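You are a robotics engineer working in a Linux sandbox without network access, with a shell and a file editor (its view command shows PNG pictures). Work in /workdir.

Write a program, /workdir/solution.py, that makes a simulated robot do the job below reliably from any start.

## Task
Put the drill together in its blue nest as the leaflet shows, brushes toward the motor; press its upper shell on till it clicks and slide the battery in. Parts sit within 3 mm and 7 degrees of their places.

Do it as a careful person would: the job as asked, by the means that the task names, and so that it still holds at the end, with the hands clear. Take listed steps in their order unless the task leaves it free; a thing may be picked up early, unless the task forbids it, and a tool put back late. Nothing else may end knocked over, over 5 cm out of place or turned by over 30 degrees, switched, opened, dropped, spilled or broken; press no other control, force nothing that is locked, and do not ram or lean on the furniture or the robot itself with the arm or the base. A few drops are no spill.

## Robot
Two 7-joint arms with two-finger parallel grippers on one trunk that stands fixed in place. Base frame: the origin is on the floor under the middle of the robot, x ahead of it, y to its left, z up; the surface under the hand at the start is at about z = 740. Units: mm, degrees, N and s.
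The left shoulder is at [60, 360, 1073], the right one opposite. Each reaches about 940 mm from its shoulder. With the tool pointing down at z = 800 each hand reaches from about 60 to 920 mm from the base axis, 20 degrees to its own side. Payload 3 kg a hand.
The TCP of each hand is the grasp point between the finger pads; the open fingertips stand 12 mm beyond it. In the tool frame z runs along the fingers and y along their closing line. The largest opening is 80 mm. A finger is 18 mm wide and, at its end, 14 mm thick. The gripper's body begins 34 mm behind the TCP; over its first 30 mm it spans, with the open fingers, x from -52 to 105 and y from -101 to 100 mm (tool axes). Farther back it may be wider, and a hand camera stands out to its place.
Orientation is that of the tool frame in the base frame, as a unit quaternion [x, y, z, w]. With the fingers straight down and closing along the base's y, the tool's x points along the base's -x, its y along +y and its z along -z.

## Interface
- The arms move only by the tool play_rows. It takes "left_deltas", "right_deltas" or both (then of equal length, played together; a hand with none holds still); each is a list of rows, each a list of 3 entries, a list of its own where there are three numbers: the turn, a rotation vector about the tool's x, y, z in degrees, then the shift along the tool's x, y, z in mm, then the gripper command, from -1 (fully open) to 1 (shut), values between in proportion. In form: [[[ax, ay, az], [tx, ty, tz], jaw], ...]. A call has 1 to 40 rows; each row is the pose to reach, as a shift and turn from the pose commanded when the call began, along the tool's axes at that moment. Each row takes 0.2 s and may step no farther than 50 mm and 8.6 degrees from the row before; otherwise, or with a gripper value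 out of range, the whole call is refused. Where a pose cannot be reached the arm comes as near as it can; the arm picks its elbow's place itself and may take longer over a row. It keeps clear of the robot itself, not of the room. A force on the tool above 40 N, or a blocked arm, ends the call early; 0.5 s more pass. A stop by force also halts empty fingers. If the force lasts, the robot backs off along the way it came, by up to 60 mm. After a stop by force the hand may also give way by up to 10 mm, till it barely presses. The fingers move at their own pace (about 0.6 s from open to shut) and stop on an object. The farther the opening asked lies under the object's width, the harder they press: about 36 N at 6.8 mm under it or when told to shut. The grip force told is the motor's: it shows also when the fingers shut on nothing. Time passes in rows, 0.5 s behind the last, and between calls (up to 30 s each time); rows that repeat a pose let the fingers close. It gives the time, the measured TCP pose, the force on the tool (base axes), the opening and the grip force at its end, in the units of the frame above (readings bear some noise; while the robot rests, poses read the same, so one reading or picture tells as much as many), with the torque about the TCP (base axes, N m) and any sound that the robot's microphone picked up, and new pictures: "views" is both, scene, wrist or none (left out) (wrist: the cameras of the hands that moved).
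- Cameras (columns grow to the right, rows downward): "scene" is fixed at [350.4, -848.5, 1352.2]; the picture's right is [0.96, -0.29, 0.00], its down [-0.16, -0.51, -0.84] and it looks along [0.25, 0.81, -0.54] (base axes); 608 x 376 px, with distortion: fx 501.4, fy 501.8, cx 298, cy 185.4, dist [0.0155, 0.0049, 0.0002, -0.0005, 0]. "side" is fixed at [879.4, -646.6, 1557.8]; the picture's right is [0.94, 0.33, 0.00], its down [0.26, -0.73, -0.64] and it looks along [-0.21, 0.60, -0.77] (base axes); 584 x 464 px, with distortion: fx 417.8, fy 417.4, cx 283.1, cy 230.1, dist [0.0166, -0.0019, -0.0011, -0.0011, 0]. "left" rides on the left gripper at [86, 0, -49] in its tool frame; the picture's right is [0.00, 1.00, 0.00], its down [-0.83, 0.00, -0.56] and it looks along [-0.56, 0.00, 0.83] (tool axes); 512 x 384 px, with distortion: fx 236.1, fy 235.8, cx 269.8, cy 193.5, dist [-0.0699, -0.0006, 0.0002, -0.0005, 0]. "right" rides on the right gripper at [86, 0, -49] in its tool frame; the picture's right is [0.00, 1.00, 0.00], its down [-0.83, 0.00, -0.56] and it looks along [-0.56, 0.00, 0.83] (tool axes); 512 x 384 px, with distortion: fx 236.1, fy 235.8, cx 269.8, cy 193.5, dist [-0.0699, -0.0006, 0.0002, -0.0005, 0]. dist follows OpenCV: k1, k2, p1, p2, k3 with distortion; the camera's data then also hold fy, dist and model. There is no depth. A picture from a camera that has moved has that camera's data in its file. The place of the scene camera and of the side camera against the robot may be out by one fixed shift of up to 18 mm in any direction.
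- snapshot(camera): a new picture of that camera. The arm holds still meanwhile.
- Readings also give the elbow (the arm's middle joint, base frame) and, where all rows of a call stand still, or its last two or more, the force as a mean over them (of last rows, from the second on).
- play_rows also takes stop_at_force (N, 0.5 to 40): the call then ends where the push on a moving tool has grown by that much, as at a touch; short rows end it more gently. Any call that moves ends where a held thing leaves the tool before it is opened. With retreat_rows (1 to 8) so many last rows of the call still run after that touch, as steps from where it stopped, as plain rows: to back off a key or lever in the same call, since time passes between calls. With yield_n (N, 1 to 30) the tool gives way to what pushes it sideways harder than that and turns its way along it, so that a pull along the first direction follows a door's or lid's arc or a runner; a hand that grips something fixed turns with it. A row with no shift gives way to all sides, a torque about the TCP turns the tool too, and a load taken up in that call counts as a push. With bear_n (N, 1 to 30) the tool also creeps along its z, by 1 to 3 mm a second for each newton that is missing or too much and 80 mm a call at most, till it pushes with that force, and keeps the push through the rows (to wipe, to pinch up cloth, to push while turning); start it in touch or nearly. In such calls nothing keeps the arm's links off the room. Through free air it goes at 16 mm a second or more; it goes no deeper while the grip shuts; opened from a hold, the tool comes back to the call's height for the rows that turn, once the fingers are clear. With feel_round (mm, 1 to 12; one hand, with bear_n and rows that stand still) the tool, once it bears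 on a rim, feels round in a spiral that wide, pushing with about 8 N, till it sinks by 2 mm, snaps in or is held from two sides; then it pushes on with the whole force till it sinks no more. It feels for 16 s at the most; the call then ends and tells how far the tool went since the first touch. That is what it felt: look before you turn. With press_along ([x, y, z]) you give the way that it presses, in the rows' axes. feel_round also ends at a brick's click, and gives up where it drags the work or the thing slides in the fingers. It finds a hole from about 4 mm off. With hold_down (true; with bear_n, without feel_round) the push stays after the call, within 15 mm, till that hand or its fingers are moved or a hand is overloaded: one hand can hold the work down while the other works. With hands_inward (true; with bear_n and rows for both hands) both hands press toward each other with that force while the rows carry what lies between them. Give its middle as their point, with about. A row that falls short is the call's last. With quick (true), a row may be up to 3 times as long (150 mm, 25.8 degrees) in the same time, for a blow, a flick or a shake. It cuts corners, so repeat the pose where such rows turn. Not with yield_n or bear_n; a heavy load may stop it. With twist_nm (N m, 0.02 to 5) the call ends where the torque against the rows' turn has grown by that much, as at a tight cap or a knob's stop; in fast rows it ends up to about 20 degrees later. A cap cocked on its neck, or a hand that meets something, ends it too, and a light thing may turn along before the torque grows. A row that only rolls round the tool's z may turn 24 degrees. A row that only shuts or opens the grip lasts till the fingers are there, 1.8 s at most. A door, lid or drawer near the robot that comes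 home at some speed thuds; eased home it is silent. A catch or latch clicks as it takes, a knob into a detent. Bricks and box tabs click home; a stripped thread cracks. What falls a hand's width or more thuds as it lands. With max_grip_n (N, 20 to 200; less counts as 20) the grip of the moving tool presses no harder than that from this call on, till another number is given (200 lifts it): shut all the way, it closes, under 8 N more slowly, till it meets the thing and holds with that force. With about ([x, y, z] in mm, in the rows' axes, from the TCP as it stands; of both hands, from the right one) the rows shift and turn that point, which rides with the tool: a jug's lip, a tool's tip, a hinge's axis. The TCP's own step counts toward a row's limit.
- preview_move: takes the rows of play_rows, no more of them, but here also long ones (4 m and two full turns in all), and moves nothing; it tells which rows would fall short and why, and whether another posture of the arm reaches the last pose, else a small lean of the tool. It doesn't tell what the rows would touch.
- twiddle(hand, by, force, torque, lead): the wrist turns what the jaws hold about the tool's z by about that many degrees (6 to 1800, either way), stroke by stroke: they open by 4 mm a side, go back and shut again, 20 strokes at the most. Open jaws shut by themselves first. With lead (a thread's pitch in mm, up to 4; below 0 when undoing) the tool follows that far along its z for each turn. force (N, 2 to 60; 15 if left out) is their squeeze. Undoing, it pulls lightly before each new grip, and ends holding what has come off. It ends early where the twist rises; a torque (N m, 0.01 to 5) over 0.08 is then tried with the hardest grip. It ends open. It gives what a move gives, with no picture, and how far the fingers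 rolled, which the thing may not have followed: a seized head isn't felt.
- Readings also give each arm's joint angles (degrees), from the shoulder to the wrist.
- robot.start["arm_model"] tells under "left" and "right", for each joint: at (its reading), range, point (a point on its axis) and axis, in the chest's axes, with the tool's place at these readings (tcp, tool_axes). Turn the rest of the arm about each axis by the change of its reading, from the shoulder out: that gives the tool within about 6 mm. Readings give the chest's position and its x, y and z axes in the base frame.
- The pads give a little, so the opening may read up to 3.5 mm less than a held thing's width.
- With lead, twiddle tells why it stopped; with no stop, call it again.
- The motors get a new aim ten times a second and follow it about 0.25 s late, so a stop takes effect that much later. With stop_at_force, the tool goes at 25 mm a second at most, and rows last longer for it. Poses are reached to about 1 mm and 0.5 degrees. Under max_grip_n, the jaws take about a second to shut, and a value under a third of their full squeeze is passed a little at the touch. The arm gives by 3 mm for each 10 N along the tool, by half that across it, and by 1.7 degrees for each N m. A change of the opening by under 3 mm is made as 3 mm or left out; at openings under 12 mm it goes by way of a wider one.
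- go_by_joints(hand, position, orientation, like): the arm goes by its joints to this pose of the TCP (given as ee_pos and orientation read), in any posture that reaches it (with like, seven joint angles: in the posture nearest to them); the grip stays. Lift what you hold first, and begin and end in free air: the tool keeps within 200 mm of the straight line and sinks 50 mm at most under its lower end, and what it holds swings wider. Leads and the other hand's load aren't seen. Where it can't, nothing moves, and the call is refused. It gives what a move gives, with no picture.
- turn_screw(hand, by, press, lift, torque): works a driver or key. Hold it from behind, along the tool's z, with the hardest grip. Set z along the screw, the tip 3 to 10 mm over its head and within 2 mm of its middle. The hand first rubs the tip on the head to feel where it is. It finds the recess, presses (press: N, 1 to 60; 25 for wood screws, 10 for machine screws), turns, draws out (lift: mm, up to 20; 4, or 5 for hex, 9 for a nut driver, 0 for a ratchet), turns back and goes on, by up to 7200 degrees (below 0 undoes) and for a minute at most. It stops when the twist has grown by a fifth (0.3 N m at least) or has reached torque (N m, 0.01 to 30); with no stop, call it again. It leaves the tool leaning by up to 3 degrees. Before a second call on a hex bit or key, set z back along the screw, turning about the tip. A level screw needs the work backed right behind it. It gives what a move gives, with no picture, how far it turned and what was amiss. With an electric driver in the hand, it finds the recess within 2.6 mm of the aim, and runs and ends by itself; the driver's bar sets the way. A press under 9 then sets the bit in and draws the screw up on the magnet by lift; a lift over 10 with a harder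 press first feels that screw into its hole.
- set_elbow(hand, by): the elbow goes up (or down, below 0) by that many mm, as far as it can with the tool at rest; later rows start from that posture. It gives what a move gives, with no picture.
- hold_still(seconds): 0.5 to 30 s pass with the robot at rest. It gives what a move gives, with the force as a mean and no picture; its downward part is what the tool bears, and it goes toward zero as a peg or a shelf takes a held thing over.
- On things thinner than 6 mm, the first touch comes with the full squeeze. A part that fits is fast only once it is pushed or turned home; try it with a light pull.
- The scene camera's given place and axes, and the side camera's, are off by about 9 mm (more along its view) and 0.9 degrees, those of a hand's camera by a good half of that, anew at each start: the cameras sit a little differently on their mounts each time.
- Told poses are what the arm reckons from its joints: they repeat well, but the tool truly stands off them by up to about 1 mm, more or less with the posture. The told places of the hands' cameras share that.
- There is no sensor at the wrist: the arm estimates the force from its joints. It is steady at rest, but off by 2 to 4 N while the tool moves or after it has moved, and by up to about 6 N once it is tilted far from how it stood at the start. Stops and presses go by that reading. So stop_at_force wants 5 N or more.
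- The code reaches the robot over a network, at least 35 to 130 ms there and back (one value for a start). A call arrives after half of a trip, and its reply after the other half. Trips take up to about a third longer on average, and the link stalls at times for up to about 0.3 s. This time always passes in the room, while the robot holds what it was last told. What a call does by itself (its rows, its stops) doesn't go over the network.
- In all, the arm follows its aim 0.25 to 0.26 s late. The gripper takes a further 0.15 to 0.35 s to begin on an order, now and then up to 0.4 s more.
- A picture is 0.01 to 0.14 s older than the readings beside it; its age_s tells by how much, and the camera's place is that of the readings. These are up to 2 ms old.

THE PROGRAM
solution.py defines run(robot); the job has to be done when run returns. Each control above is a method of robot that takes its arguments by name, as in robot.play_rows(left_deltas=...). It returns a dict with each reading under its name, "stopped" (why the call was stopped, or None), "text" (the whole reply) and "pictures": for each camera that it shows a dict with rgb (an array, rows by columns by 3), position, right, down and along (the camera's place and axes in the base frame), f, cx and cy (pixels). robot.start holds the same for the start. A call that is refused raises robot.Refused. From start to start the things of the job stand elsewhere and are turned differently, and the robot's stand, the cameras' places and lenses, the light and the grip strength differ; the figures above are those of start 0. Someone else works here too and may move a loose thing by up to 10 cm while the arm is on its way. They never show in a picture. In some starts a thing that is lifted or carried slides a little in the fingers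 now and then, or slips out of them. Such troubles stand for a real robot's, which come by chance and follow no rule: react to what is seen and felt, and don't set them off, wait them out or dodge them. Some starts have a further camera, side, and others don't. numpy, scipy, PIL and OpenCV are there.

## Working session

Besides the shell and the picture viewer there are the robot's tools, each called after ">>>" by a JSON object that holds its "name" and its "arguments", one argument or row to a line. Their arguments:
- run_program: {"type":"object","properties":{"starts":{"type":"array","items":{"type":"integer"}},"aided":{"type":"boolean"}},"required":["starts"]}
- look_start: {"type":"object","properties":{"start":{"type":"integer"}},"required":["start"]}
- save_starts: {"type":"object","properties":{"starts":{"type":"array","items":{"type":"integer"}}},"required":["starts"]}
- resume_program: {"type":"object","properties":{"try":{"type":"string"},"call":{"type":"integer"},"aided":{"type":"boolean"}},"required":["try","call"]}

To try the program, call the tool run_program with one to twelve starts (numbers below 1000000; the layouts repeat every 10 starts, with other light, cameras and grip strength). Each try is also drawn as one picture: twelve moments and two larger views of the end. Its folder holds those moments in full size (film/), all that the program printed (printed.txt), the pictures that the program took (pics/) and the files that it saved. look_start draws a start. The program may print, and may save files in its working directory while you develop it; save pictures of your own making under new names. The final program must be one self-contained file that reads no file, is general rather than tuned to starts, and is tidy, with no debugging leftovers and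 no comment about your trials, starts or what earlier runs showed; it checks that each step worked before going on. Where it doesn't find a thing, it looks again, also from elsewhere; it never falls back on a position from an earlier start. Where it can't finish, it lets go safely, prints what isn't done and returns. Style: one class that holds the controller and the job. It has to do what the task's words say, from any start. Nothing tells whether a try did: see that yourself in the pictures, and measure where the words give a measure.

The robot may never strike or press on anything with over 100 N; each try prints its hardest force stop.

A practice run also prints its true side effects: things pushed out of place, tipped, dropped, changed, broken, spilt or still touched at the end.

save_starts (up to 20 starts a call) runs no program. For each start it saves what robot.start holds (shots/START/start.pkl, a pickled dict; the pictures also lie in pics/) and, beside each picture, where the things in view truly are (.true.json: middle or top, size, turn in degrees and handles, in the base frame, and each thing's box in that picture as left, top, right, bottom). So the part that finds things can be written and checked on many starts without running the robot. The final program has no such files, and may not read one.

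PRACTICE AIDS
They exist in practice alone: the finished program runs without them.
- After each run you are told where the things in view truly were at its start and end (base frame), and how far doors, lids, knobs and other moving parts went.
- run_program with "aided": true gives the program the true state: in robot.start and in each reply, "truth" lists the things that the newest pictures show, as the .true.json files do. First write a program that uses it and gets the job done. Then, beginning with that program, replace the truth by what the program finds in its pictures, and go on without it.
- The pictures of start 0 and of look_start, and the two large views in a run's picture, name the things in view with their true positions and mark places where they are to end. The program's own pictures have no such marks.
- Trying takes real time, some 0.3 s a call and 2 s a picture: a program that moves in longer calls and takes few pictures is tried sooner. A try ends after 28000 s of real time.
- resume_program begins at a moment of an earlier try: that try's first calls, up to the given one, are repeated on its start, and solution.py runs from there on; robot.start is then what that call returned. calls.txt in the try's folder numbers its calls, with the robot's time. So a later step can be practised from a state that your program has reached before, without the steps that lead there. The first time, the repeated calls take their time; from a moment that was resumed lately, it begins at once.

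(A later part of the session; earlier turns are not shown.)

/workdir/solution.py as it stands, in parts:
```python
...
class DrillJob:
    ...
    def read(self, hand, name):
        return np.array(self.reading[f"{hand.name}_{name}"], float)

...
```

```bash
cd /workdir && sed -n 1,520p src/e_job.py
```

```text
# ---------------------------------------------------------------- the job

DOWN = np.diag([-1.0, 1.0, -1.0, 1.0])
TIP = 11.5
FIELD = (305, 372)
BOLDEST_FIRST = ["upper shell", "battery", "gear unit", "motor", "trigger switch", "control board", "capacitor",
                 "speed slide", "terminal block", "dust filter", "reversing lever", "brush holder", "belt clip",
                 "work light"]
SIDESTEPS = [(0, 0), (0, 0), (1, 0), (-1, 0), (0, 1), (0, -1), (1, 1), (-1, -1), (1, -1), (-1, 1)]


def tool_pose(stance):
    """The tool's pose from its position and the yaw, tilt and roll away from straight down."""
    return pose(stance[:3], *stance[3:]) @ DOWN


def between_fingers(body, tool):
    """The limits, along the closing line, of what lies between the fingers; the tool is in the shape's frame."""
    x, y, z = apply(inverse(tool), body.points).T
    y = np.r_[0, y[(abs(x) < 9.5) & (z < TIP)]]
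    return y.min(), y.max()


def tip_depth(tilt):
    """How far the fingertips of a tilted tool reach below its TCP."""
    return TIP * np.cos(np.radians(tilt)) + 9 * abs(np.sin(np.radians(tilt)))


def is_upright(frame):
    return frame[2, 2] > np.cos(np.radians(4))


def pitch_for(part):
    """The spacing of places in a search for a part."""
    return max(4, part.shape.radius / 9)


def attitudes(part, down):
    """The turns to try in a search for a part that has a direction down."""
    whole = part.kind.symmetry if down[2] == -1 else 360
    return yawed(levelling(down), np.arange(0, whole, 15 if part.shape.radius > 40 else 22.5))


class DrillJob:
    """Drives both arms and builds the drill. A step that goes wrong raises RuntimeError."""

    def __init__(self, robot):
        self.robot, self.reading = robot, robot.start
        self.palm, self.finger = hand_parts()
        self.table = thing(shape([block("table", (0, 1400), 1200, (-40, 0))], 400), pose((0, 0, TABLE)))
        self.sketch, self.shell, self.plate = (thing(body(), None) for body in (nest_sketch, lower_shell, nest_plate))
        self.parts = [Record(kind=sort, shape=sort.shape, seat=seat, pose=None, home=False, lost=True, tries=0,
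                             failed=[])
                      for sort in kinds() for seat in sort.seats]
        self.lid, self.battery = self.parts[-2:]
        self.cards, self.latched = [], False
        self.hands = [Record(name="right", side=-1), Record(name="left", side=1)]
        for hand in self.hands:
            hand.shoulder = np.add(self.reading["chest position"], (60, 360 * hand.side, 0))
            hand.aim, hand.gap, hand.load, hand.white = self.tool(hand), 80.0, None, np.array([155.0, 150, 136])
            hand.camera = hand.mount = inverse(hand.aim) @ camera_pose(self.reading["pictures"][hand.name])
            hand.posture, hand.first_view = self.read(hand, "joint angles"), self.view(hand)

    # ------------------------------------------------------------ sensing

    def read(self, hand, name):
        return np.array(self.reading[f"{hand.name}_{name}"], float)

    def tool(self, hand):
        turn = Rotation.from_quat(self.read(hand, "orientation")).as_rotvec(degrees=True)
        return nudge(np.r_[self.read(hand, "ee_pos"), turn])

    def fingers(self, tool, gap):
        return [thing(self.finger, tool @ pose((0, s * gap / 2, 0), 90 - 90 * s)) for s in SIDES]

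    def view(self, hand):
        """The hand's picture of the last reply."""
        picture = self.reading["pictures"][hand.name]
        hand.white = table_colour(picture["rgb"], hand.white)
        view = straighten(picture, hand.white)
        view.tool = camera_pose(picture) @ inverse(hand.mount)
        view.tool[:3, 3] = self.read(hand, "ee_pos")
        view.pose = view.tool @ hand.camera
        view.near = self.fingers(view.tool, self.read(hand, "finger_gap"))
        return view

    def is_held(self, item):
        return item is self.hands[0].load or item is self.hands[1].load

    def things(self, but=None):
        """Everything that is known to stand on the table."""
        return [item for item in [self.shell, self.plate] + self.cards + self.parts
                if item.pose is not None and item is not but and not self.is_held(item)]

    def backdrop(self, part):
        """The things, other than a part, whose poses are sure."""
        return [item for item in self.things(part) if not item.lost]

    def around(self, item):
        """What may hide a thing or lie behind it."""
        return [self.table] + [other for other in self.backdrop(item)
                               if length(middle(other) - middle(item)) < other.shape.radius + item.shape.radius + 60]

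    def take_note(self, hand):
        """Follow what the last reply tells of the shell's catch and of the hand's load."""
        heard = str(self.reading.get("heard"))
        snap, pop = max(heard.rfind("snap"), heard.rfind("click")), heard.rfind("pop")
        if snap != pop:
            self.latched = snap > pop
        part, gap = hand.load, self.read(hand, "finger_gap")
        if part and (gap < 3 or (gap < part.width - 3 and self.read(hand, "grasp_force") < 8)):
            hand.load, hand.aim = None, self.tool(hand)
            part.pose, part.lost = hand.aim @ part.hold, True
            part.pose[2, 3] = TABLE
            raise RuntimeError(f"the {part.kind.name} slipped out of the fingers")

    # ------------------------------------------------------------ moving

    def stance(self, hand, tool):
        """Position, yaw, tilt and roll of a tool pose, with the yaw nearest the middle of the wrist's range."""
        yaw, tilt, roll = Rotation.from_matrix((tool @ DOWN)[:3, :3]).as_euler("ZYX", degrees=True)
        easy = self.easy_yaw(hand, tool[:3, 3])
        return np.r_[tool[:3, 3], easy + wrap(yaw - easy), tilt, roll]

    def easy_yaw(self, hand, place):
        x, y, _ = place - hand.shoulder
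        return np.degrees(np.arctan2(y, x)) - 45 * hand.side

    def slack(self, hand, tool):
        """How far a pose lies within the arm's reach and the wrist's turn."""
        x, y, z = apply(inverse(tool), hand.shoulder)
        stretch = np.hypot(np.hypot(x, y) - 88, z + 207)
        turn = abs(self.stance(hand, tool)[3] - self.easy_yaw(hand, tool[:3, 3]))
        return min(716 - stretch, stretch - 300, 152 - turn)

    def room(self, tool, gap, part=None, most=8.0, load=None):
        """How far a hand and its load stay from everything but the part that it handles."""
        others = self.things(part)
        movers = [thing(self.palm, tool)] + self.fingers(tool, gap)
        movers += [thing(load.shape, tool @ load.hold)] if load else []
        for item, margin in zip(movers, (3, 0, 0, 0)):
            floor = apply(item.pose, item.shape.corners)[:, 2].min() - TABLE
            most = distance(item, others, min(floor, most + margin)) - margin
        return most

    def at_cruise(self, tool):
        """A tool pose, raised if need be till the hand and a load would pass over the work."""
        top = max([TABLE + 48] + [summit(part) for part in self.parts if not part.lost and not self.is_held(part)])
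        lowest = min(tool[2, 3] - TIP, apply(tool, self.palm.corners)[:, 2].min() + 12)
        return raised(tool, max(0, top + 32.5 - lowest))

    def path(self, hand, tools, step, turn=7.5):
        """Poses along straight lines from each tool pose to the next."""
        stances, poses = [self.stance(hand, tool) for tool in tools], []
        for first, last in zip(stances, stances[1:]):
            count = int(max(length(last[:3] - first[:3]) / step, length(last[3:] - first[3:]) / turn)) + 1
            poses += [tool_pose(stance) for stance in np.linspace(first, last, count + 1)[1:]]
        return poses

    def rows(self, hand, tools):
        rows, before = [], np.zeros(3)
        for tool in tools:
            shift, turn = np.split(six(inverse(hand.aim) @ tool), 2)
            before = min(turn, turn - 360 * unit(turn), key=lambda way: length(way - before))
            rows.append([before.tolist(), shift.tolist(), 1 - hand.gap / 40])
        return {hand.name + "_deltas": rows}

    def play(self, hand, tools, look=False, **options):
        """Play tool poses as rows; tells whether they ran to their end."""
        tools = tools + tools[-1:] * look
        for first in range(0, len(tools), 40):
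            batch, views = tools[first:first + 40], "wrist" if look and first + 40 >= len(tools) else "none"
            self.reading = self.robot.play_rows(views=views, **self.rows(hand, batch), **options)
            hand.aim, miss = batch[-1], six(inverse(batch[-1]) @ self.tool(hand))
            trace("play", hand, options, miss, self.reading)  # dev
            self.take_note(hand)
            if self.reading["stopped"] or (not options and length(miss[:3]) > 12):
                hand.aim = self.tool(hand)
                return False
        return True

    def move(self, hand, *tools, step=None, look=False):
        """Go through free air along straight lines; with look, returns the view from the end."""
        step = step or (20 if hand.load else 35)
        if not self.play(hand, self.path(hand, (hand.aim,) + tools, step), look):
            raise RuntimeError(f"the {hand.name} arm stopped short: {self.reading['stopped']}")
        return self.view(hand) if look else None

    def feel(self, hand, tool, step, force=7, look=False):
        """Go to a pose, stopping at a touch; tells whether it got there."""
        return self.play(hand, self.path(hand, (hand.aim, tool), step), look, stop_at_force=force)

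    def settle(self, hand, point, goal, tolerance, way=(0, 0, 0)):
        """Correct what the joints' friction leaves, till a point that rides on the tool is at its goal.

        With a way, the tool creeps along it, and only the miss across it counts.
        """
        for _ in range(6):
            miss = goal - apply(self.tool(hand), point)
            miss -= np.multiply(way, miss @ way)
            if length(miss) < tolerance:
                return
            self.play(hand, [pose(0.7 * miss + np.multiply(way, 0.4)) @ hand.aim])

    def ease(self, hand):
        """Take back a push: aim at where the tool is."""
        self.move(hand, pose(self.tool(hand)[:3, 3] - hand.aim[:3, 3]) @ hand.aim)

    def set_gap(self, hand, gap, look=False):
        hand.gap = float(np.clip(gap, 0, 80))
        self.play(hand, [hand.aim] * 4, look)

    def prepare(self, hand):
        """Get the other arm out of the way, and this one out of a posture that has wound itself up."""
        self.park(self.hands[hand is self.hands[0]])
        if not hand.load and abs(self.read(hand, "joint angles")[2]) > 45:
            self.park(hand)

    def travel(self, hand, goal, look=False):
        self.prepare(hand)
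        return self.cross(hand, goal, look)

    def bypasses(self, hand, start, end):
        """Short ways by one corner that keep a load from over the open shell, the best first."""
        first, last = self.stance(hand, start), self.stance(hand, end)
        corners = np.r_[first[None, :2], grid(self.shell.pose[:3, 3] - (60, 0, 0), 200, 40)[:, :2]]
        legs = np.array([np.linspace(stance[:2], corners, 16) for stance in (first, last)])
        spots = np.insert(legs, 2, TABLE + 10, axis=-1).reshape(-1, 3)
        over = clearance(self.lid.shape, apply(inverse(self.shell.pose), spots)).reshape(legs.shape[:3]) < 25
        lengths = length(legs[:, -1] - legs[:, 0])
        for i in np.argsort((lengths * (1 + 4 * over.mean(1))).sum(0))[:25]:
            between = first + (last - first) * lengths[0, i] / (lengths[:, i].sum() + 1e-9)
            yield [start, tool_pose([*corners[i], *between[2:]]), end]

    def cross(self, hand, goal, look=False):
        """Rise, cross over by a free way and come down on the goal."""
        start, end = self.at_cruise(hand.aim), self.at_cruise(goal)
        ways = list(self.bypasses(hand, start, end) if hand.load else []) + [[start, end]]
        for shift in [pose((0, 0, 30))] + [pose((-back, 0, back / 2)) for back in (60, 130, 200)]:
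            ways += [[start, shift @ start, end], [start, shift @ end, end], [start, shift @ start, shift @ end, end]]
        hub = np.array([540, 100 * hand.side, max(start[2, 3], end[2, 3]) + 70])
        ways.append([start] + [pose(hub - tool[:3, 3]) @ tool for tool in (start, end)] + [end])
        least = min(4, *(self.room(tool, hand.gap, load=hand.load) - 1 for tool in (start, end)))
        reach = min(0, self.slack(hand, start)) - 4
        for way in ways:
            if all(self.slack(hand, tool) > reach and self.room(tool, hand.gap, load=hand.load) > least
                   for tool in self.path(hand, way, 20)[:-1]):
                return self.move(hand, *way, goal, look=look)
        raise RuntimeError(f"no free way for the {hand.name} hand")

    def park(self, hand):
        """Lift a hand high over the other arm's way, in the arm's first posture."""
        spot = [660, 330 * hand.side, TABLE + 540]
        if length(hand.aim[:3, 3] - spot) < 20:
            return
        if hand.aim[2, 3] < TABLE + 270:
            self.cross(hand, tool_pose([560, 200 * hand.side, TABLE + 280, 0, 0, 0]))
        self.reading = self.robot.go_by_joints(hand=hand.name, position=spot, orientation=[0, 1, 0, 0],
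                                               like=hand.posture.tolist())
        trace("note", "parked", hand.name, self.read(hand, "joint angles"), self.reading["stopped"])  # dev
        hand.aim = self.tool(hand)

    def peer(self, hand, place, yaw=0):
        """The view from over a place, shifted as far as reach and room demand."""
        for back in sorted(range(-150, 400, 15), key=abs):
            tool = tool_pose([*(place + back * unit(hand.shoulder - place) * (1, 1, 0)), yaw, 0, 0])
            if self.slack(hand, tool) > 5 and self.room(tool, 80, most=20) > 15:
                self.move(hand, self.at_cruise(hand.aim))
                hand.gap = 80.0
                return self.travel(hand, tool, look=True)
        raise RuntimeError("no place to look from")

    def look_round(self, hand, point, height=95, count=3):
        """Views that show a point from unlike sides, from as near as reach and room allow."""
        stances = np.array([[*spot, self.easy_yaw(hand, spot) + turn, 0, 0] for turn in range(-135, 136, 27)
                            for spot in grid(np.r_[point[:2], TABLE + height], 210, 30)])
        cameras = np.array([tool_pose(stance) @ hand.camera for stance in stances])
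        ways = unit(point - cameras[:, :3, 3])
        _, down, depth = np.einsum("nij,ni->jn", cameras[:, :3, :3], ways)
        costs = (length(point - cameras[:, :3, 3]) + 400 * (1 - depth) + 2000 * np.maximum(0, down - 0.2)
                 + 100 * (cast(self.things(), point + (0, 0, 5), cameras[:, :3, 3])[0] < 1))
        chosen = []
        for _ in range(count):
            free = (i for i in np.argsort(costs) if self.slack(hand, tool_pose(stances[i])) > 5
                    and self.room(tool_pose(stances[i]), 80, most=20) > 15)
            for i in islice(free, 1):
                chosen.append(i)
                costs += 600 * np.maximum(0, ways @ ways[i] - 0.65)
        self.move(hand, self.at_cruise(hand.aim))
        hand.gap = 80.0
        return [self.travel(hand, tool_pose(stances[i]), look=True) for i in sorted(chosen)]

    def overlook(self, hand, tool, point):
        """The view of a point from as steeply above as may be, with the hand turned as for the tool pose."""
        for shift in (60, 40, 20, 0, -20):
            spot = self.at_cruise(pose(-shift * unit(tool[:3, 0] * (1, 1, 0))) @ tool)
            _, down, depth = apply(inverse(spot @ hand.camera), point)
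            if down > -0.55 * depth and self.slack(hand, spot) > 0 and self.room(spot, hand.gap, load=hand.load) > 4:
                return self.travel(hand, spot, look=True)
        return self.travel(hand, self.at_cruise(tool), look=True)

    # ------------------------------------------------------------ finding things

    def find_nest(self):
        body, views = self.sketch.shape, [hand.first_view for hand in self.hands]
        for hand in [None] + self.hands:
            if hand:
                views.append(self.peer(hand, np.array([480, 200 * hand.side, TABLE + 330])))
            places = grid(np.array([620, 0, TABLE + body.middle[2]]), (220, 360), 15)
            found = identify(body, [evidence(view) for view in views], [(places, yawed(np.eye(3), range(0, 360, 10)))],
                             [self.table], 15, 4)
            if found and found.score > 0.2:
                self.sketch.pose = self.shell.pose = self.plate.pose = found.pose
                return
        raise RuntimeError("the nest is not in sight")

    def overview(self, hand):
        """Views of the hand's side of the table."""
        return [self.peer(hand, self.shell.pose[:3, 3] + (x, y * hand.side, 150))
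                for x, y in ((-88, 90), (87, 90), (87, 300), (-88, 300), (-263, 300), (-263, 90))]

    def calibrate_hand(self, hand):
        """Find where the camera truly sits, from turned views of the nest; returns the overview it took."""
        centre, body, hand.camera = middle(self.sketch), self.sketch.shape, hand.mount
        turned = [self.peer(hand, np.r_[centre[:2], TABLE + 115], self.easy_yaw(hand, centre) - hand.side * turn)
                  for turn in (120, 40, -40, -120)]
        overview = self.overview(hand)
        shift, self.shell.pose = rough_shift(turned, body, self.sketch.pose)
        self.plate.pose = self.shell.pose
        hand.camera = calibrate(turned + overview, pose(shift) @ hand.mount, [self.shell, self.plate], [self.table])
        support, _ = refine(self.shell, turned, [self.table, self.plate], np.zeros(6), (1.5,))
        trace("calib", hand, self, support, shift)  # dev
        if support < 0.3:
            raise RuntimeError(f"the {hand.name} camera's pictures do not fit the nest")
        self.sketch.pose = self.shell.pose
        return overview

    def survey(self):
        """Find the nest, the leaflets beside it and the parts."""
        self.find_nest()
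        views = [view for hand in self.hands for view in self.calibrate_hand(hand)]
        atlas, foot = [evidence(view, hidden=[self.shell]) for view in views], self.shell.pose[:3, 3] + (150, 0, 0)
        for _ in range(2):
            shown = [maps for side in SIDES for maps in best_maps(atlas, foot + (0, 160 * side, 0), 2)]
            frame = find_card(shown, foot, 130) if shown else None
            if frame is not None:
                self.cards.append(thing(leaflet(), frame))
                foot = frame[:3, 3] - (0, 560, 0)
        for maps in atlas:
            maps.free &= ~cover(maps.view, self.cards)
        for part in sorted(self.parts, key=lambda part: BOLDEST_FIRST.index(part.kind.name)):
            spots = grid(self.shell.pose[:3, 3] - (45, 0, 0), FIELD, pitch_for(part))
            found = self.search(part, atlas, spots[self.elbow_room(spots, part, 3) >= 3], part.kind.downs[:1])
            if found and found.score > 0.1:
                part.pose, part.lost = found.pose, False
                for maps in atlas:
                    maps.free &= ~cover(maps.view, [part])

    def elbow_room(self, spots, part, most):
        """How far spots on the table lie from everything but a part; no more than most is told."""
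        room = np.full(len(spots), float(most))
        for item in self.things(part):
            near = np.flatnonzero(length(spots - middle(item)) < item.shape.radius + most + 10)
            room[near] = np.minimum(room[near],
                                    clearance(item.shape, apply(inverse(item.pose), spots[near] + (0, 0, 5))))
        return room

    def search(self, part, atlas, spots, downs, alike=3):
        """The best match of a part that rests over one of the spots with one of the directions down, or None."""
        body = part.shape
        trials = [(spots + (0, 0, ((body.corners - body.middle) @ down).max()), attitudes(part, down)) for down in downs]
        found = identify(body, atlas, trials, [self.table, self.shell, self.plate], pitch_for(part),
                         7 + len(downs), alike)
        trace("found", part, found)  # dev
        return found

    def footings(self, part, centre, reach):
        """Spots on the table, or on what stands on it, about a centre and within the work place."""
        spots, eye = grid(np.r_[centre[:2], TABLE], reach, pitch_for(part)), np.r_[centre[:2], TABLE + 1e4]
        spots[:, 2] += 1e4 * (1 - np.minimum(cast(self.backdrop(part), eye, spots)[0], 1))
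        return spots[(abs(spots - self.shell.pose[:3, 3] + (45, 0, 0))[:, :2] < np.add(FIELD, 70)).all(1)]

    def nearer_hand(self, point):
        return min(self.hands, key=lambda hand: length(hand.shoulder - point) - 80 * (hand.aim[2, 3] < TABLE + 400))

    def guesses(self, part):
        """Where a part may be: where it was last seen, then round about, then anywhere on the table."""
        def sightings(views, centre, reach):
            atlas = [evidence(view, self.backdrop(part), self.cards) for view in views]
            spots = self.footings(part, centre, reach)
            for _ in range(2):
                found = self.search(part, atlas, spots, part.kind.downs)
                if not found or found.score < 0.08:
                    return
                yield middle(found)
                spots = spots[length((spots - middle(found))[:, :2]) > part.shape.radius]

        if part.pose is not None:
            last = middle(part)
            yield last
            yield from sightings([self.peer(self.nearer_hand(last), np.r_[last[:2] + offset, TABLE + 160])
                                  for offset in ((-60, -70), (-60, 70), (70, 70), (70, -70))], last, 160)
        yield from sightings([view for hand in self.hands for view in self.overview(hand)], self.shell.pose[:3, 3], 480)

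    def examine(self, part, point):
        """The best match of a part, in any attitude, from close views of a point; or None."""
        body, pitch, scene = part.shape, pitch_for(part), self.backdrop(part)
        top = (0, 0, 1) if part.pose is None else part.pose[:3, 2] + (0, 0, 0.2)
        views = self.look_round(self.nearer_hand(point), point, 80 + 0.6 * max(body.radius, 25))
        atlas = [evidence(view, scene, self.cards) for view in views]
        resting = self.search(part, atlas, self.footings(part, point, 7 * pitch), part.kind.downs, 12)
        if resting and resting.score > 0.25:
            point = middle(resting)
        places = np.concatenate([grid(point + (0, 0, level * pitch), 2.1 * pitch, pitch) for level in range(-3, 4)])
        places = places[places[:, 2] > TABLE]
        found = identify(body, atlas, [(places, attitudes(part, down)) for down in sphere(60)], [self.table] + scene,
                         pitch, 10, 10, loose=True)
        trace("found", part, found)  # dev
        if resting and (not found or resting.score > found.score - 0.04):
            found = resting
        if found and part.kind.flip and (head_down(found, views, scene) if part.kind.grey_top
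                                         else found.pose[:3, 2] @ top < 0):
            found.pose = centred(body, middle(found), found.pose[:3, :3] * (2 * np.array(part.kind.flip) - 1))
        if found and part.kind.axis:
            found.pose = unrolled(found, part.kind.axis)
        trace("examined", part, found, views, self)  # dev
        return found

    def relocate(self, part):
        """Find a part anew, looking on till a match is beyond doubt."""
        best = Record(score=0.2, pose=None)
        for point in self.guesses(part):
            best = max(best, self.examine(part, point) or best, key=lambda found: found.score)
            if best.score > 0.33:
                break
        if best.pose is None:
            raise RuntimeError(f"the {part.kind.name} is not to be found")
        part.pose, part.lost, part.home = best.pose, False, self.fits(part, best.pose)

    def recognise(self, part, views):
        """Fit a part near its believed pose, trying the quarter turns in which it may look alike."""
        scene, alike = self.around(part), part.shape.radius < 20 and is_upright(part.pose)
        atlas = [evidence(view, scene[1:]) for view in views]
        turns = yawed(part.pose[:3, :3], range(0, part.kind.symmetry if alike else 1, 90))
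        found = [polish(part.shape, atlas, middle(part), turn, scene, 3, 9) for turn in turns]
        best = max(filter(None, found), key=lambda item: item.score, default=None)
        newest = best and scores(atlas[-1], part.shape, middle(best)[None], best.pose[None, :3, :3]).item()
        trace("recognise", part, found, newest)  # dev
        if not best or best.score < 0.17 - 0.01 * part.tries or newest < 0.05:
            part.lost = True
            raise RuntimeError(f"the {part.kind.name} is not where it was")
        if part.kind.symmetry < 90 and alike:
            best.pose = centred(part.shape, middle(best), part.pose[:3, :3])
        turned = length(six(inverse(part.pose) @ best.pose)[3:]) > 20
        part.pose = best.pose
        if turned:
            raise RuntimeError(f"the {part.kind.name} stands otherwise than it seemed")

    def measure_shell(self, views):
        """Follow the shell, which has some play in its nest."""
        top, seat = (self.lid, self.lid.seat) if self.lid.home else (self.shell, np.eye(4))
        before = self.shell.pose  # dev
        fit = refine(top, views, self.around(top), (1, 1, 0.7, 0.15, 0.15, 0.4))
        frame = top.pose @ inverse(seat)
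        self.shell.pose = pose(frame[:3, 3], heading(frame))
        trace("fit", "shell", top, views, fit, self, six(inverse(before) @ self.shell.pose))  # dev
        for part in self.parts:
            if part.home:
                part.pose = self.shell.pose @ part.seat

    def fits(self, part, frame):
        """Whether a pose is that of a part in its place."""
        seat, centre = self.shell.pose @ part.seat, part.shape.middle
        turn = min(length(six(inverse(seat) @ frame @ pose(yaw=spin))[3:]) for spin in range(0, 360, part.kind.symmetry))
        return length(apply(frame, centre) - apply(seat, centre)) < 2.8 and turn < (13 if part.kind.sags else 8)

    def is_seated(self, part, views):
        """Whether views show a part at its place in the shell."""
        part.pose = self.shell.pose @ part.seat
        seen = thing(part.shape, part.pose)
        fit = refine(seen, views, self.around(part), np.r_[2, 2, 2, 4 - 3.9 * np.array(part.kind.axis or (0, 0, 0))])
        trace("fit", "seated " + part.kind.name, seen, views, fit, self, six(inverse(part.pose) @ seen.pose))  # dev
        return fit[0] > 0.2 and self.fits(part, seen.pose)

    def verify(self, hand, part, views):
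        """Make sure that a part is in its place, with a closer look if the views leave a doubt."""
        part.home = self.is_seated(part, views)
        if not part.home:
            views = self.look_round(hand, middle(part), 100)
            self.measure_shell(views)
            part.home = self.is_seated(part, views)
        if not part.home:
            part.lost = True
            raise RuntimeError(f"the {part.kind.name} does not sit in its place")

    # ------------------------------------------------------------ planning

    def grips(self, part, tilt=0):
        """Ways to hold an upright part: the tool's pose in the part's frame, the width and a weight against it."""
        rise = tip_depth(tilt) - TIP
        return [Record(tool=tool_pose([x, y, z + rise, direction + flip, tilt, 0]), width=width, weight=weight)
                for (x, y, z, direction, width, weight), flip in product(part.kind.grips, (-90, 90))]

    def access(self, hand, part, tool, width):
        """The cost of a tool pose at a part, infinite where it can't be taken, and the opening to use."""
        slack = min(self.slack(hand, tool), self.slack(hand, self.at_cruise(tool)))
        for play in (13, 9, 6) if slack > 0 else ():
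            room = self.room(tool, width + play, part, 3) if width + play <= 80 else 0
            if room > 1:
                astray = abs(apply(tool, self.palm.corners)[:, 1] - self.shell.pose[1, 3]).max() - FIELD[1]
                failures = sum(name == hand.name and length(six(inverse(other) @ tool)) < 10
                               for name, other in part.failed)
                return (13 - play + 2 * (3 - room) + max(0, 34 - slack) / 4 + max(0, astray) / 8 + 6 * failures,
                        width + play)
        return np.inf, None

    def direct_plans(self, part, frame):
        """The ways to take a part from an upright pose straight to its seat, the best first."""
        plans, entry = [], self.shell.pose @ part.seat @ part.kind.entry
```

```bash
cd /workdir && sed -n 520,870p src/e_job.py
```

```text
        plans, entry = [], self.shell.pose @ part.seat @ part.kind.entry
        for hand, grip in product(self.hands, self.grips(part)):
            cost, release = self.access(hand, part, entry @ grip.tool, grip.width)
            for spin in range(0, 360, part.kind.symmetry) if release else ():
                start = frame @ pose(yaw=spin)
                price, gap = self.access(hand, part, start @ grip.tool, grip.width)
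                if gap:
                    plans.append(Record(cost=cost + price + 6 * grip.weight + (hand.side > 0), part=part, hand=hand,
                                        start=start, reach=grip.tool, gap=gap, grip=grip, goal=entry,
                                        release=release, final=True, base=None))
        return sorted(plans, key=lambda plan: plan.cost)

    def leaning_takes(self, part, frame):
        """Takes of an upright part, from plain to awkward; it lines up with the fingers as they close."""
        for askew in ([(0, 0)], [(0, s * 18) for s in SIDES], [(s * 12, 0) for s in SIDES],
                      [(0, s * 33) for s in SIDES], list(product((-20, 20), (-22, 0, 22))),
                      list(product((-16, -8, 0, 8, 16), (-42, -33, 33, 42)))):
            yield [Record(cost=abs(tilt) / 4 + 2 * grip.weight, start=frame @ pose(yaw=spin), grip=grip,
                          reach=pivot(grip.tool[:3, 3], yaw=twist) @ grip.tool @ pivot((0, 0, 5), roll=roll),
                          down=part.kind.downs[0])
                   for (roll, twist), tilt, spin in product(askew, (0, 12, -12, 24, -22, 35, 44, 50),
                                                            range(0, 180, max(part.kind.symmetry, 30)))
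                   for grip in self.grips(part, tilt)]

    def loose_grips(self, part, frame):
        """Ways to hold a part in any attitude from above, the fingers closing along one of its axes."""
        body, now = part.shape, -frame[2, :3]
        for across in np.r_[np.eye(3), -np.eye(3)][np.tile(abs(now) < 0.72, 2)]:
            down, base = unit(now - across * (across @ now)), pose()
            base[:3, :3] = np.c_[np.cross(across, down), across, down]
            (left, _, top), (right, _, bottom) = np.sort(body.corners @ base[:3, :3], 0)[[0, -1]]
            for tilt, shift, bite in product((0, 12, -12, 24, -24, 35, 44, -44), (0, -0.5, 0.5, -1, 1),
                                             {min(bite, bottom - top - 1.8) for bite in (7, 12, 0.7 * (bottom - top))}):
                tool = base @ pose(((left + right) / 2 + shift * max((right - left) / 2 - 6, 2), 0,
                                    top + bite - tip_depth(tilt)), tilt=tilt)
                low, high = between_fingers(body, tool)
                tool = tool @ pose((0, (low + high) / 2, 0))
                if high - low > 5 and distance(thing(self.palm, tool), [thing(body, pose())], 3) > 2:
                    yield Record(tool=tool, width=high - low, weight=abs(shift) + 20 / bite + abs(tilt) / 20)

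    def tipping_takes(self, part, frame):
        """Takes of a fallen part: first those from which the wrist can stand it up, then those that lay it aside."""
        def takes(downs, askew):
            for grip, down, (level, twist) in product(grips, downs, askew):
                slant, slope = (np.degrees(np.arccos(np.clip(cosine, -1, 1)))
                                for cosine in (grip.tool[:3, 2] @ down, frame[2, :3] @ grip.tool[:3, 1]))
                if slant < (80 if askew == [(0, 0)] else 50) and abs(grip.tool[:3, 1] @ down) < 0.35:
                    reach = grip.tool @ pivot((0, 0, 5), roll=level * (90 - slope)) @ pose(yaw=twist)
                    yield Record(cost=2 * grip.weight + slant / 10, start=frame, grip=grip, reach=reach, down=down)

        grips = list(self.loose_grips(part, frame))
        yield takes(part.kind.downs[:1], [(0, 0)])
        for askew in ([(0, 0)], [(1, 0)], [(1, -18), (1, 18)], [(1, -35), (1, 35)]):
            yield takes(part.kind.downs[1:5], askew)

    def free_spots(self, part):
        """Places with room about them to set a part down, the handiest first."""
        handy = np.array([520, 0, TABLE])
        spots = grid(handy, (100, 260), 20)
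        room = self.elbow_room(spots, part, part.shape.radius + 35) - part.shape.radius
        order = np.argsort(length(spots - handy) - 8 * room)
        return list(spots[order[room[order] > 5][:8]])

    def stands(self, part):
        """Flat tops of loose parts, high enough for the hand to lie over while it sets a small part down."""
        return [(apply(base.pose, spot), base)
                for base, spot in ((self.lid, (16, 0, 24)), (self.lid, (15, -60, 24)), (self.battery, (0, -17.5, 48)))
                if part.shape.radius < 35 and not base.lost and is_upright(base.pose)]

    def landings(self, part, take, spots):
        """Poses, with their stands, in which a take may set a part down with the hand clear of the table."""
        turn = levelling(take.start[:3, :3] @ take.down) @ take.start[:3, :3]
        droop = (apply(take.grip.tool, self.palm.corners) @ take.down).max() - (part.shape.corners @ take.down).max()
        return ((standing(part.shape, spot, pose(yaw=yaw)[:3, :3] @ turn), base)
                for spot, base in spots if spot[2] - droop > TABLE + 6 for yaw in (0, 45, -45, 90, -90, 135, -135, 180))

    def relay_plans(self, part, frame, batches=None):
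        """Ways to bring a part from a pose to one from which the work can go on."""
        def serves(plan, goal):
            if self.access(plan.hand, part, goal @ plan.grip.tool, plan.grip.width)[0] > 8:
                return False
            if is_upright(goal):
                return any(onward.cost < 25 for onward in self.direct_plans(part, goal))
            return any(self.relay_plans(part, goal, 1))

        fallen = frame[2, 2] < 0.8
        spots = [(spot, None) for spot in self.free_spots(part)]
        spots = spots[:4] + self.stands(part) if fallen else spots
        for takes in islice((self.tipping_takes if fallen else self.leaning_takes)(part, frame), batches):
            plans = []
            for take, hand in product([take for take in takes if any(self.landings(part, take, spots))], self.hands):
                wide = max(take.grip.width, 2 * max(np.abs(between_fingers(part.shape, take.reach))))
                cost, gap = self.access(hand, part, take.start @ take.reach, wide)
                if gap:
                    plans.append(Record(**dict(vars(take), cost=take.cost + cost), part=part, hand=hand, gap=gap,
                                        final=False))
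            for plan in sorted(plans, key=lambda plan: plan.cost)[:60 if fallen else 5]:
                for goal, base in islice((pair for pair in self.landings(part, plan, spots) if serves(plan, pair[0])), 3):
                    yield Record(**vars(plan), goal=goal, base=base)

    def in_reach(self, plan):
        """Whether the robot says that the arm can follow a plan."""
        hand, take, put = plan.hand, plan.start @ plan.reach, plan.goal @ plan.grip.tool
        self.prepare(hand)
        way = [hand.aim, self.at_cruise(take), take, self.at_cruise(take), self.at_cruise(put), put]
        reply = self.robot.preview_move(**self.rows(hand, self.path(hand, way, 250, 30)[:40]))
        if "short" in reply["text"]: trace("note", "preview", hand.name, self.stance(hand, take), self.stance(hand, put), reply["text"][:200])  # dev
        return "fall short" not in reply["text"]

    def choose_plan(self, part):
        """The next move toward seating a part, which may be to clear a neighbour out of the way."""
        direct = self.direct_plans(part, part.pose)[:4] if part.pose[2, 2] > 0.8 else []
        own = [direct, islice(self.relay_plans(part, part.pose), 24)]
        loose = [other for other in self.parts if other is not part and not other.home and not other.lost]
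        near = [other for other in loose if distance(part, [other], 60) < 60]
        near.sort(key=lambda other: distance(part, [other], 60))
        doubtful = None
        for plan in chain(*(own if is_upright(part.pose) else own[::-1]),
                          *(islice(self.relay_plans(other, other.pose), 24) for other in near)):
            if self.in_reach(plan):
                return plan
            doubtful = doubtful or plan
        if not doubtful:
            part.lost = True
            raise RuntimeError(f"there is no way to take the {part.kind.name}")
        return doubtful

    # ------------------------------------------------------------ handling

    def pick(self, plan):
        part, hand = plan.part, plan.hand
        part.pose, hand.gap = plan.start, plan.gap
        views = [self.overlook(hand, part.pose @ plan.reach, middle(part))]
        self.recognise(part, views)
        tool = part.pose @ plan.reach
        views.append(self.move(hand, self.at_cruise(tool), raised(tool, summit(part) + 22 - tool[2, 3]), look=True))
        self.recognise(part, views)
        if not self.feel(hand, part.pose @ plan.reach, 5, look=True):
            raise RuntimeError(f"the fingers met something on the way to the {part.kind.name}")
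        views.append(self.view(hand))
        self.recognise(part, views)
        up, axis = abs(part.pose[2, :3]), np.array(part.kind.axis or (0, 0, 0))
        fit = refine(part, views, self.around(part), np.r_[2 - 1.3 * up, 0.1 + 4 * up * (1 - axis)])
        trace("fit", "before grip", part, views[1:], fit, self, six(inverse(self.tool(hand)) @ part.pose @ plan.reach))  # dev
        place = (part.pose @ plan.reach)[:3, 3]
        self.settle(hand, np.zeros(3), place, 1.2)
        self.set_gap(hand, 0)
        part.width = self.read(hand, "finger_gap")
        if not plan.grip.width - 4 < part.width < (plan.grip.width + 2 if plan.final else plan.gap - 2):
            part.lost = True
            self.set_gap(hand, plan.gap)
            raise RuntimeError(f"the fingers did not close on the {part.kind.name}")
        part.hold = pose(apply(inverse(self.tool(hand)), place) * (1, 0, 1)) @ inverse(plan.grip.tool)
        hand.load = part
        self.move(hand, raised(hand.aim, 15), step=5)

    def inspect_hold(self, hand, view):
        """See where the held part sits between the pads, and whether it has slid down."""
        part = hand.load
        part.pose, drops = view.tool @ part.hold, np.arange(-1, 8, 0.5)
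        match = scores(evidence(view), part.shape, middle(part) - np.outer(drops, (0, 0, 1)),
                       part.pose[None, :3, :3]).ravel()
        slid = match.max() > match[drops < 1.5].max() + 0.06
        seen = thing(part.shape, raised(part.pose, -drops[match.argmax()] * slid))
        fit = refine(seen, [view], self.around(part), np.r_[0.5 * abs(part.hold[1, :3]) + (0, 0, 2), 0.3, 0.3, 0.5])
        shift = six(inverse(view.tool) @ seen.pose @ inverse(part.hold))
        trace("fit", "in hand" + " SLID" * int(slid), seen, [view], fit, self, shift)  # dev
        part.hold = pose((0, 0.6 * shift[1], shift[2] * slid)) @ part.hold
        view.near.append(thing(part.shape, view.tool @ part.hold))

    def let_go(self, hand, gap):
        """Open the fingers and rise from the part; returns the view from before rising."""
        self.ease(hand)
        part, hand.load = hand.load, None
        part.pose = self.tool(hand) @ part.hold
        self.set_gap(hand, max(gap, 13), look=True)
        view = self.view(hand)
        self.move(hand, raised(hand.aim, 28), step=7)
        return view

    def set_down(self, hand, goal):
        part, tool = hand.load, goal @ inverse(hand.load.hold)
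        self.travel(hand, raised(tool, 10))
        self.feel(hand, raised(tool, -3), 1.2, 6)
        self.let_go(hand, part.width + 7)
        part.pose = goal

    def push_in(self, hand, goal):
        """Push the held part along its last straight stretch; tells whether it got to the goal."""
        part = hand.load
        way = goal[:3, :3] @ -unit(part.kind.back)

        def rest():
            return (goal[:3, 3] - apply(self.tool(hand), part.hold[:3, 3])) @ way

        self.move(hand, goal @ pose(part.kind.back) @ inverse(part.hold))
        self.settle(hand, part.hold[:3, 3], goal[:3, 3], 0.4, way)
        trace("note", "over", six(inverse(goal) @ self.tool(hand) @ part.hold))  # dev
        beyond = 5 if part is self.battery else 1.5 * (part.kind.entry[2, 3] == 0)
        self.feel(hand, pose(way * (rest() + beyond)) @ hand.aim, 1.2, 9)
        trace("note", "down", part.kind.name, six(inverse(goal) @ self.tool(hand) @ part.hold))  # dev
        if part is self.battery and rest() < 20:
            self.feel(hand, pose(way * (rest() + 7)) @ hand.aim, 1.2, 20)
            trace("note", "slid", six(inverse(goal) @ self.tool(hand) @ part.hold))  # dev
        if rest() < (1 if part is self.battery else 5):
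            return True
        self.move(hand, pose(way * (rest() - length(part.kind.back))) @ hand.aim, step=5)
        return False

    def seat(self, plan):
        """Bring the held part to its place, trying a little aside where it catches, and let go of it."""
        part, hand = plan.part, plan.hand

        def entry():
            return self.shell.pose @ part.seat @ part.kind.entry

        def hover():
            return raised(entry() @ pose(part.kind.back) @ inverse(part.hold), 3)

        views = [self.overlook(hand, hover(), entry()[:3, 3])]
        self.inspect_hold(hand, views[0])
        self.measure_shell(views)
        self.move(hand, self.at_cruise(hover()))
        for sidestep in SIDESTEPS:
            views.append(self.move(hand, hover(), step=20, look=True))
            self.inspect_hold(hand, views[-1])
            self.measure_shell(views)
            if self.push_in(hand, entry() @ pose(1.1 * np.insert(sidestep, abs(part.kind.back).argmax(), 0))):
                break
            views = []
        else:
            raise RuntimeError(f"the {part.kind.name} does not go in")
        if part is self.lid:
            self.feel(hand, raised(hand.aim, -16), 0.8, 28)
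        views = [self.let_go(hand, plan.release)]
        self.verify(hand, part, views + [self.overlook(hand, hand.aim, middle(part))])

    def press_lid(self):
        """Press on the upper shell with shut fingers till its catch is heard."""
        hand = self.hands[0]
        for point in ((10, -35), (0, 0), (19, -85)):
            if not self.latched:
                tool = self.lid.pose @ tool_pose([*point, 24 + TIP + 6, 90, 0, 0])
                hand.gap = 0.0
                self.travel(hand, tool)
                self.feel(hand, raised(tool, -20), 0.8, 32)
                self.move(hand, raised(tool, 20))
        if not self.latched:
            raise RuntimeError("the upper shell does not click")

    def right_up(self, part):
        """Jolts leave a part that sags leaning out of the wall: tip it back with the back of a finger."""
        frame = self.shell.pose @ part.seat
        starts = [frame @ tool_pose([3, part.shape.high[1] + 19, 17 + TIP, flip, 0, 0]) for flip in (0, 180)]
        hand, start = max(product(self.hands, starts), key=lambda pair: self.slack(*pair))
        hand.gap = 0.0
        self.measure_shell([self.travel(hand, raised(start, 20), look=True)])
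        start = self.shell.pose @ part.seat @ inverse(frame) @ start
        self.settle(hand, np.zeros(3), raised(start, 20)[:3, 3], 0.6)
        if self.feel(hand, raised(hand.aim, start[2, 3] - self.tool(hand)[2, 3]), 2):
            start = hand.aim
            self.feel(hand, pose(-8.5 * frame[:3, 1]) @ start, 0.5, 6)
            trace("note", "righted", six(inverse(frame) @ self.tool(hand)))  # dev
            self.move(hand, start, step=1)
        self.move(hand, raised(hand.aim, 25), step=7)

    # ------------------------------------------------------------ the steps

    def advance(self, part):
        """Make one move toward seating a part."""
        if part.lost:
            self.relocate(part)
        if part.home:
            return
        for base in (self.lid, self.battery):
            if base.lost and not is_upright(part.pose):
                self.relocate(base)
        plan = self.choose_plan(part)
        trace("plan", plan, self)  # dev
        hand, plain = plan.hand, is_upright(plan.start)
        if plan.base:
            self.recognise(plan.base, self.look_round(hand, middle(plan.base), 130, 2))
        if plan.final and (part is self.lid or part is self.battery):
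            views = self.look_round(hand, middle(self.shell), 115)
            self.measure_shell(views)
            for inner in self.parts[:-2] if part is self.lid else []:
                self.verify(hand, inner, views)
        try:
            self.pick(plan)
            if plan.final:
                self.seat(plan)
            else:
                self.set_down(hand, plan.goal)
                plan.part.lost = not plain
        except (RuntimeError, self.robot.Refused):
            plan.part.failed.append((hand.name, plan.start @ plan.reach))
            if hand.load:
                self.put_back(hand, plan.start @ plan.reach @ hand.load.hold if not plan.final else plan.start)
            raise

    def put_back(self, hand, frame):
        """Set the held part down where it came from or, failing that, gently on what is beneath it."""
        try:
            self.set_down(hand, frame)
        except (RuntimeError, self.robot.Refused):
            if hand.load:
                hand.load.lost = True
                self.feel(hand, raised(hand.aim, TABLE + TIP - hand.aim[2, 3]), 3, 6)
                self.let_go(hand, hand.load.width + 10)

    def attempt(self, step, *arguments):
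        """Take a step; tells whether it went without a setback."""
        try:
            step(*arguments)
        except (RuntimeError, self.robot.Refused) as trouble:
            print(f"Setback: {trouble}.")
            return False
        return True

    def assemble(self):
        if not any(self.attempt(self.survey) for _ in range(2)):
            return
        while part := next((part for part in self.parts if not part.home), None):
            if not part.tries: trace("checkpoint", self)  # dev
            part.tries += 1
            if part.tries > 14:
                return
            self.attempt(self.advance, part)
            if self.lid.home and not any(self.attempt(self.press_lid) for _ in range(2)):
                return
        trace("checkpoint", self)  # dev
        for part in reversed(self.parts):
            if part.kind.sags:
                self.attempt(self.right_up, part)
        self.attempt(self.press_lid)

    def run(self):
        self.assemble()
        trace("checkpoint", self)  # dev
        for hand in self.hands:
            any(self.attempt(self.park, hand) for _ in range(2))
        undone = [f"the {part.kind.name} is not in its place" for part in self.parts if not part.home]
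        undone += ["the upper shell has not clicked"] * (self.lid.home and not self.latched)
        print("Not done: " + "; ".join(undone) + "." if undone else "The drill is together.")


def run(robot):
    DrillJob(robot).run()
```

>>> {"name": "run_program", "arguments": {
  "starts": [30,31,32,33,34,35,36,37,38,39],
  "aided": true
}}

```text
start 30: the simulator could not run this start; take another

start 31: the simulator could not run this start; take another

start 32: the simulator could not run this start; take another

start 33: the simulator could not run this start; take another

start 34: the simulator could not run this start; take another

start 35: the simulator could not run this start; take another

start 36: the simulator could not run this start; take another

start 37: the simulator could not run this start; take another

start 38: the simulator could not run this start; take another

start 39: the simulator could not run this start; take another
```

```bash
cd /workdir && df -h /workdir /tmp | cat && du -sh runs && ls runs | tail -15 && python3 -c "import ast;ast.parse(open('solution.py').read());print('parses')" && free -m
```

```text
Filesystem      Size  Used Avail Use% Mounted on
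/dev/vda        252G  6.8G   75G   9% /
/dev/vda        252G  6.8G   75G   9% /
4.7G	runs
026_start22
026_start23
026_start24
026_start28
027_start22
028_start30
028_start31
028_start32
028_start33
028_start34
028_start35
028_start36
028_start37
028_start38
028_start39
parses
               total        used        free      shared  buff/cache   available
Mem:            3984         393        3539          13         277        3590
Swap:              0           0           0
```

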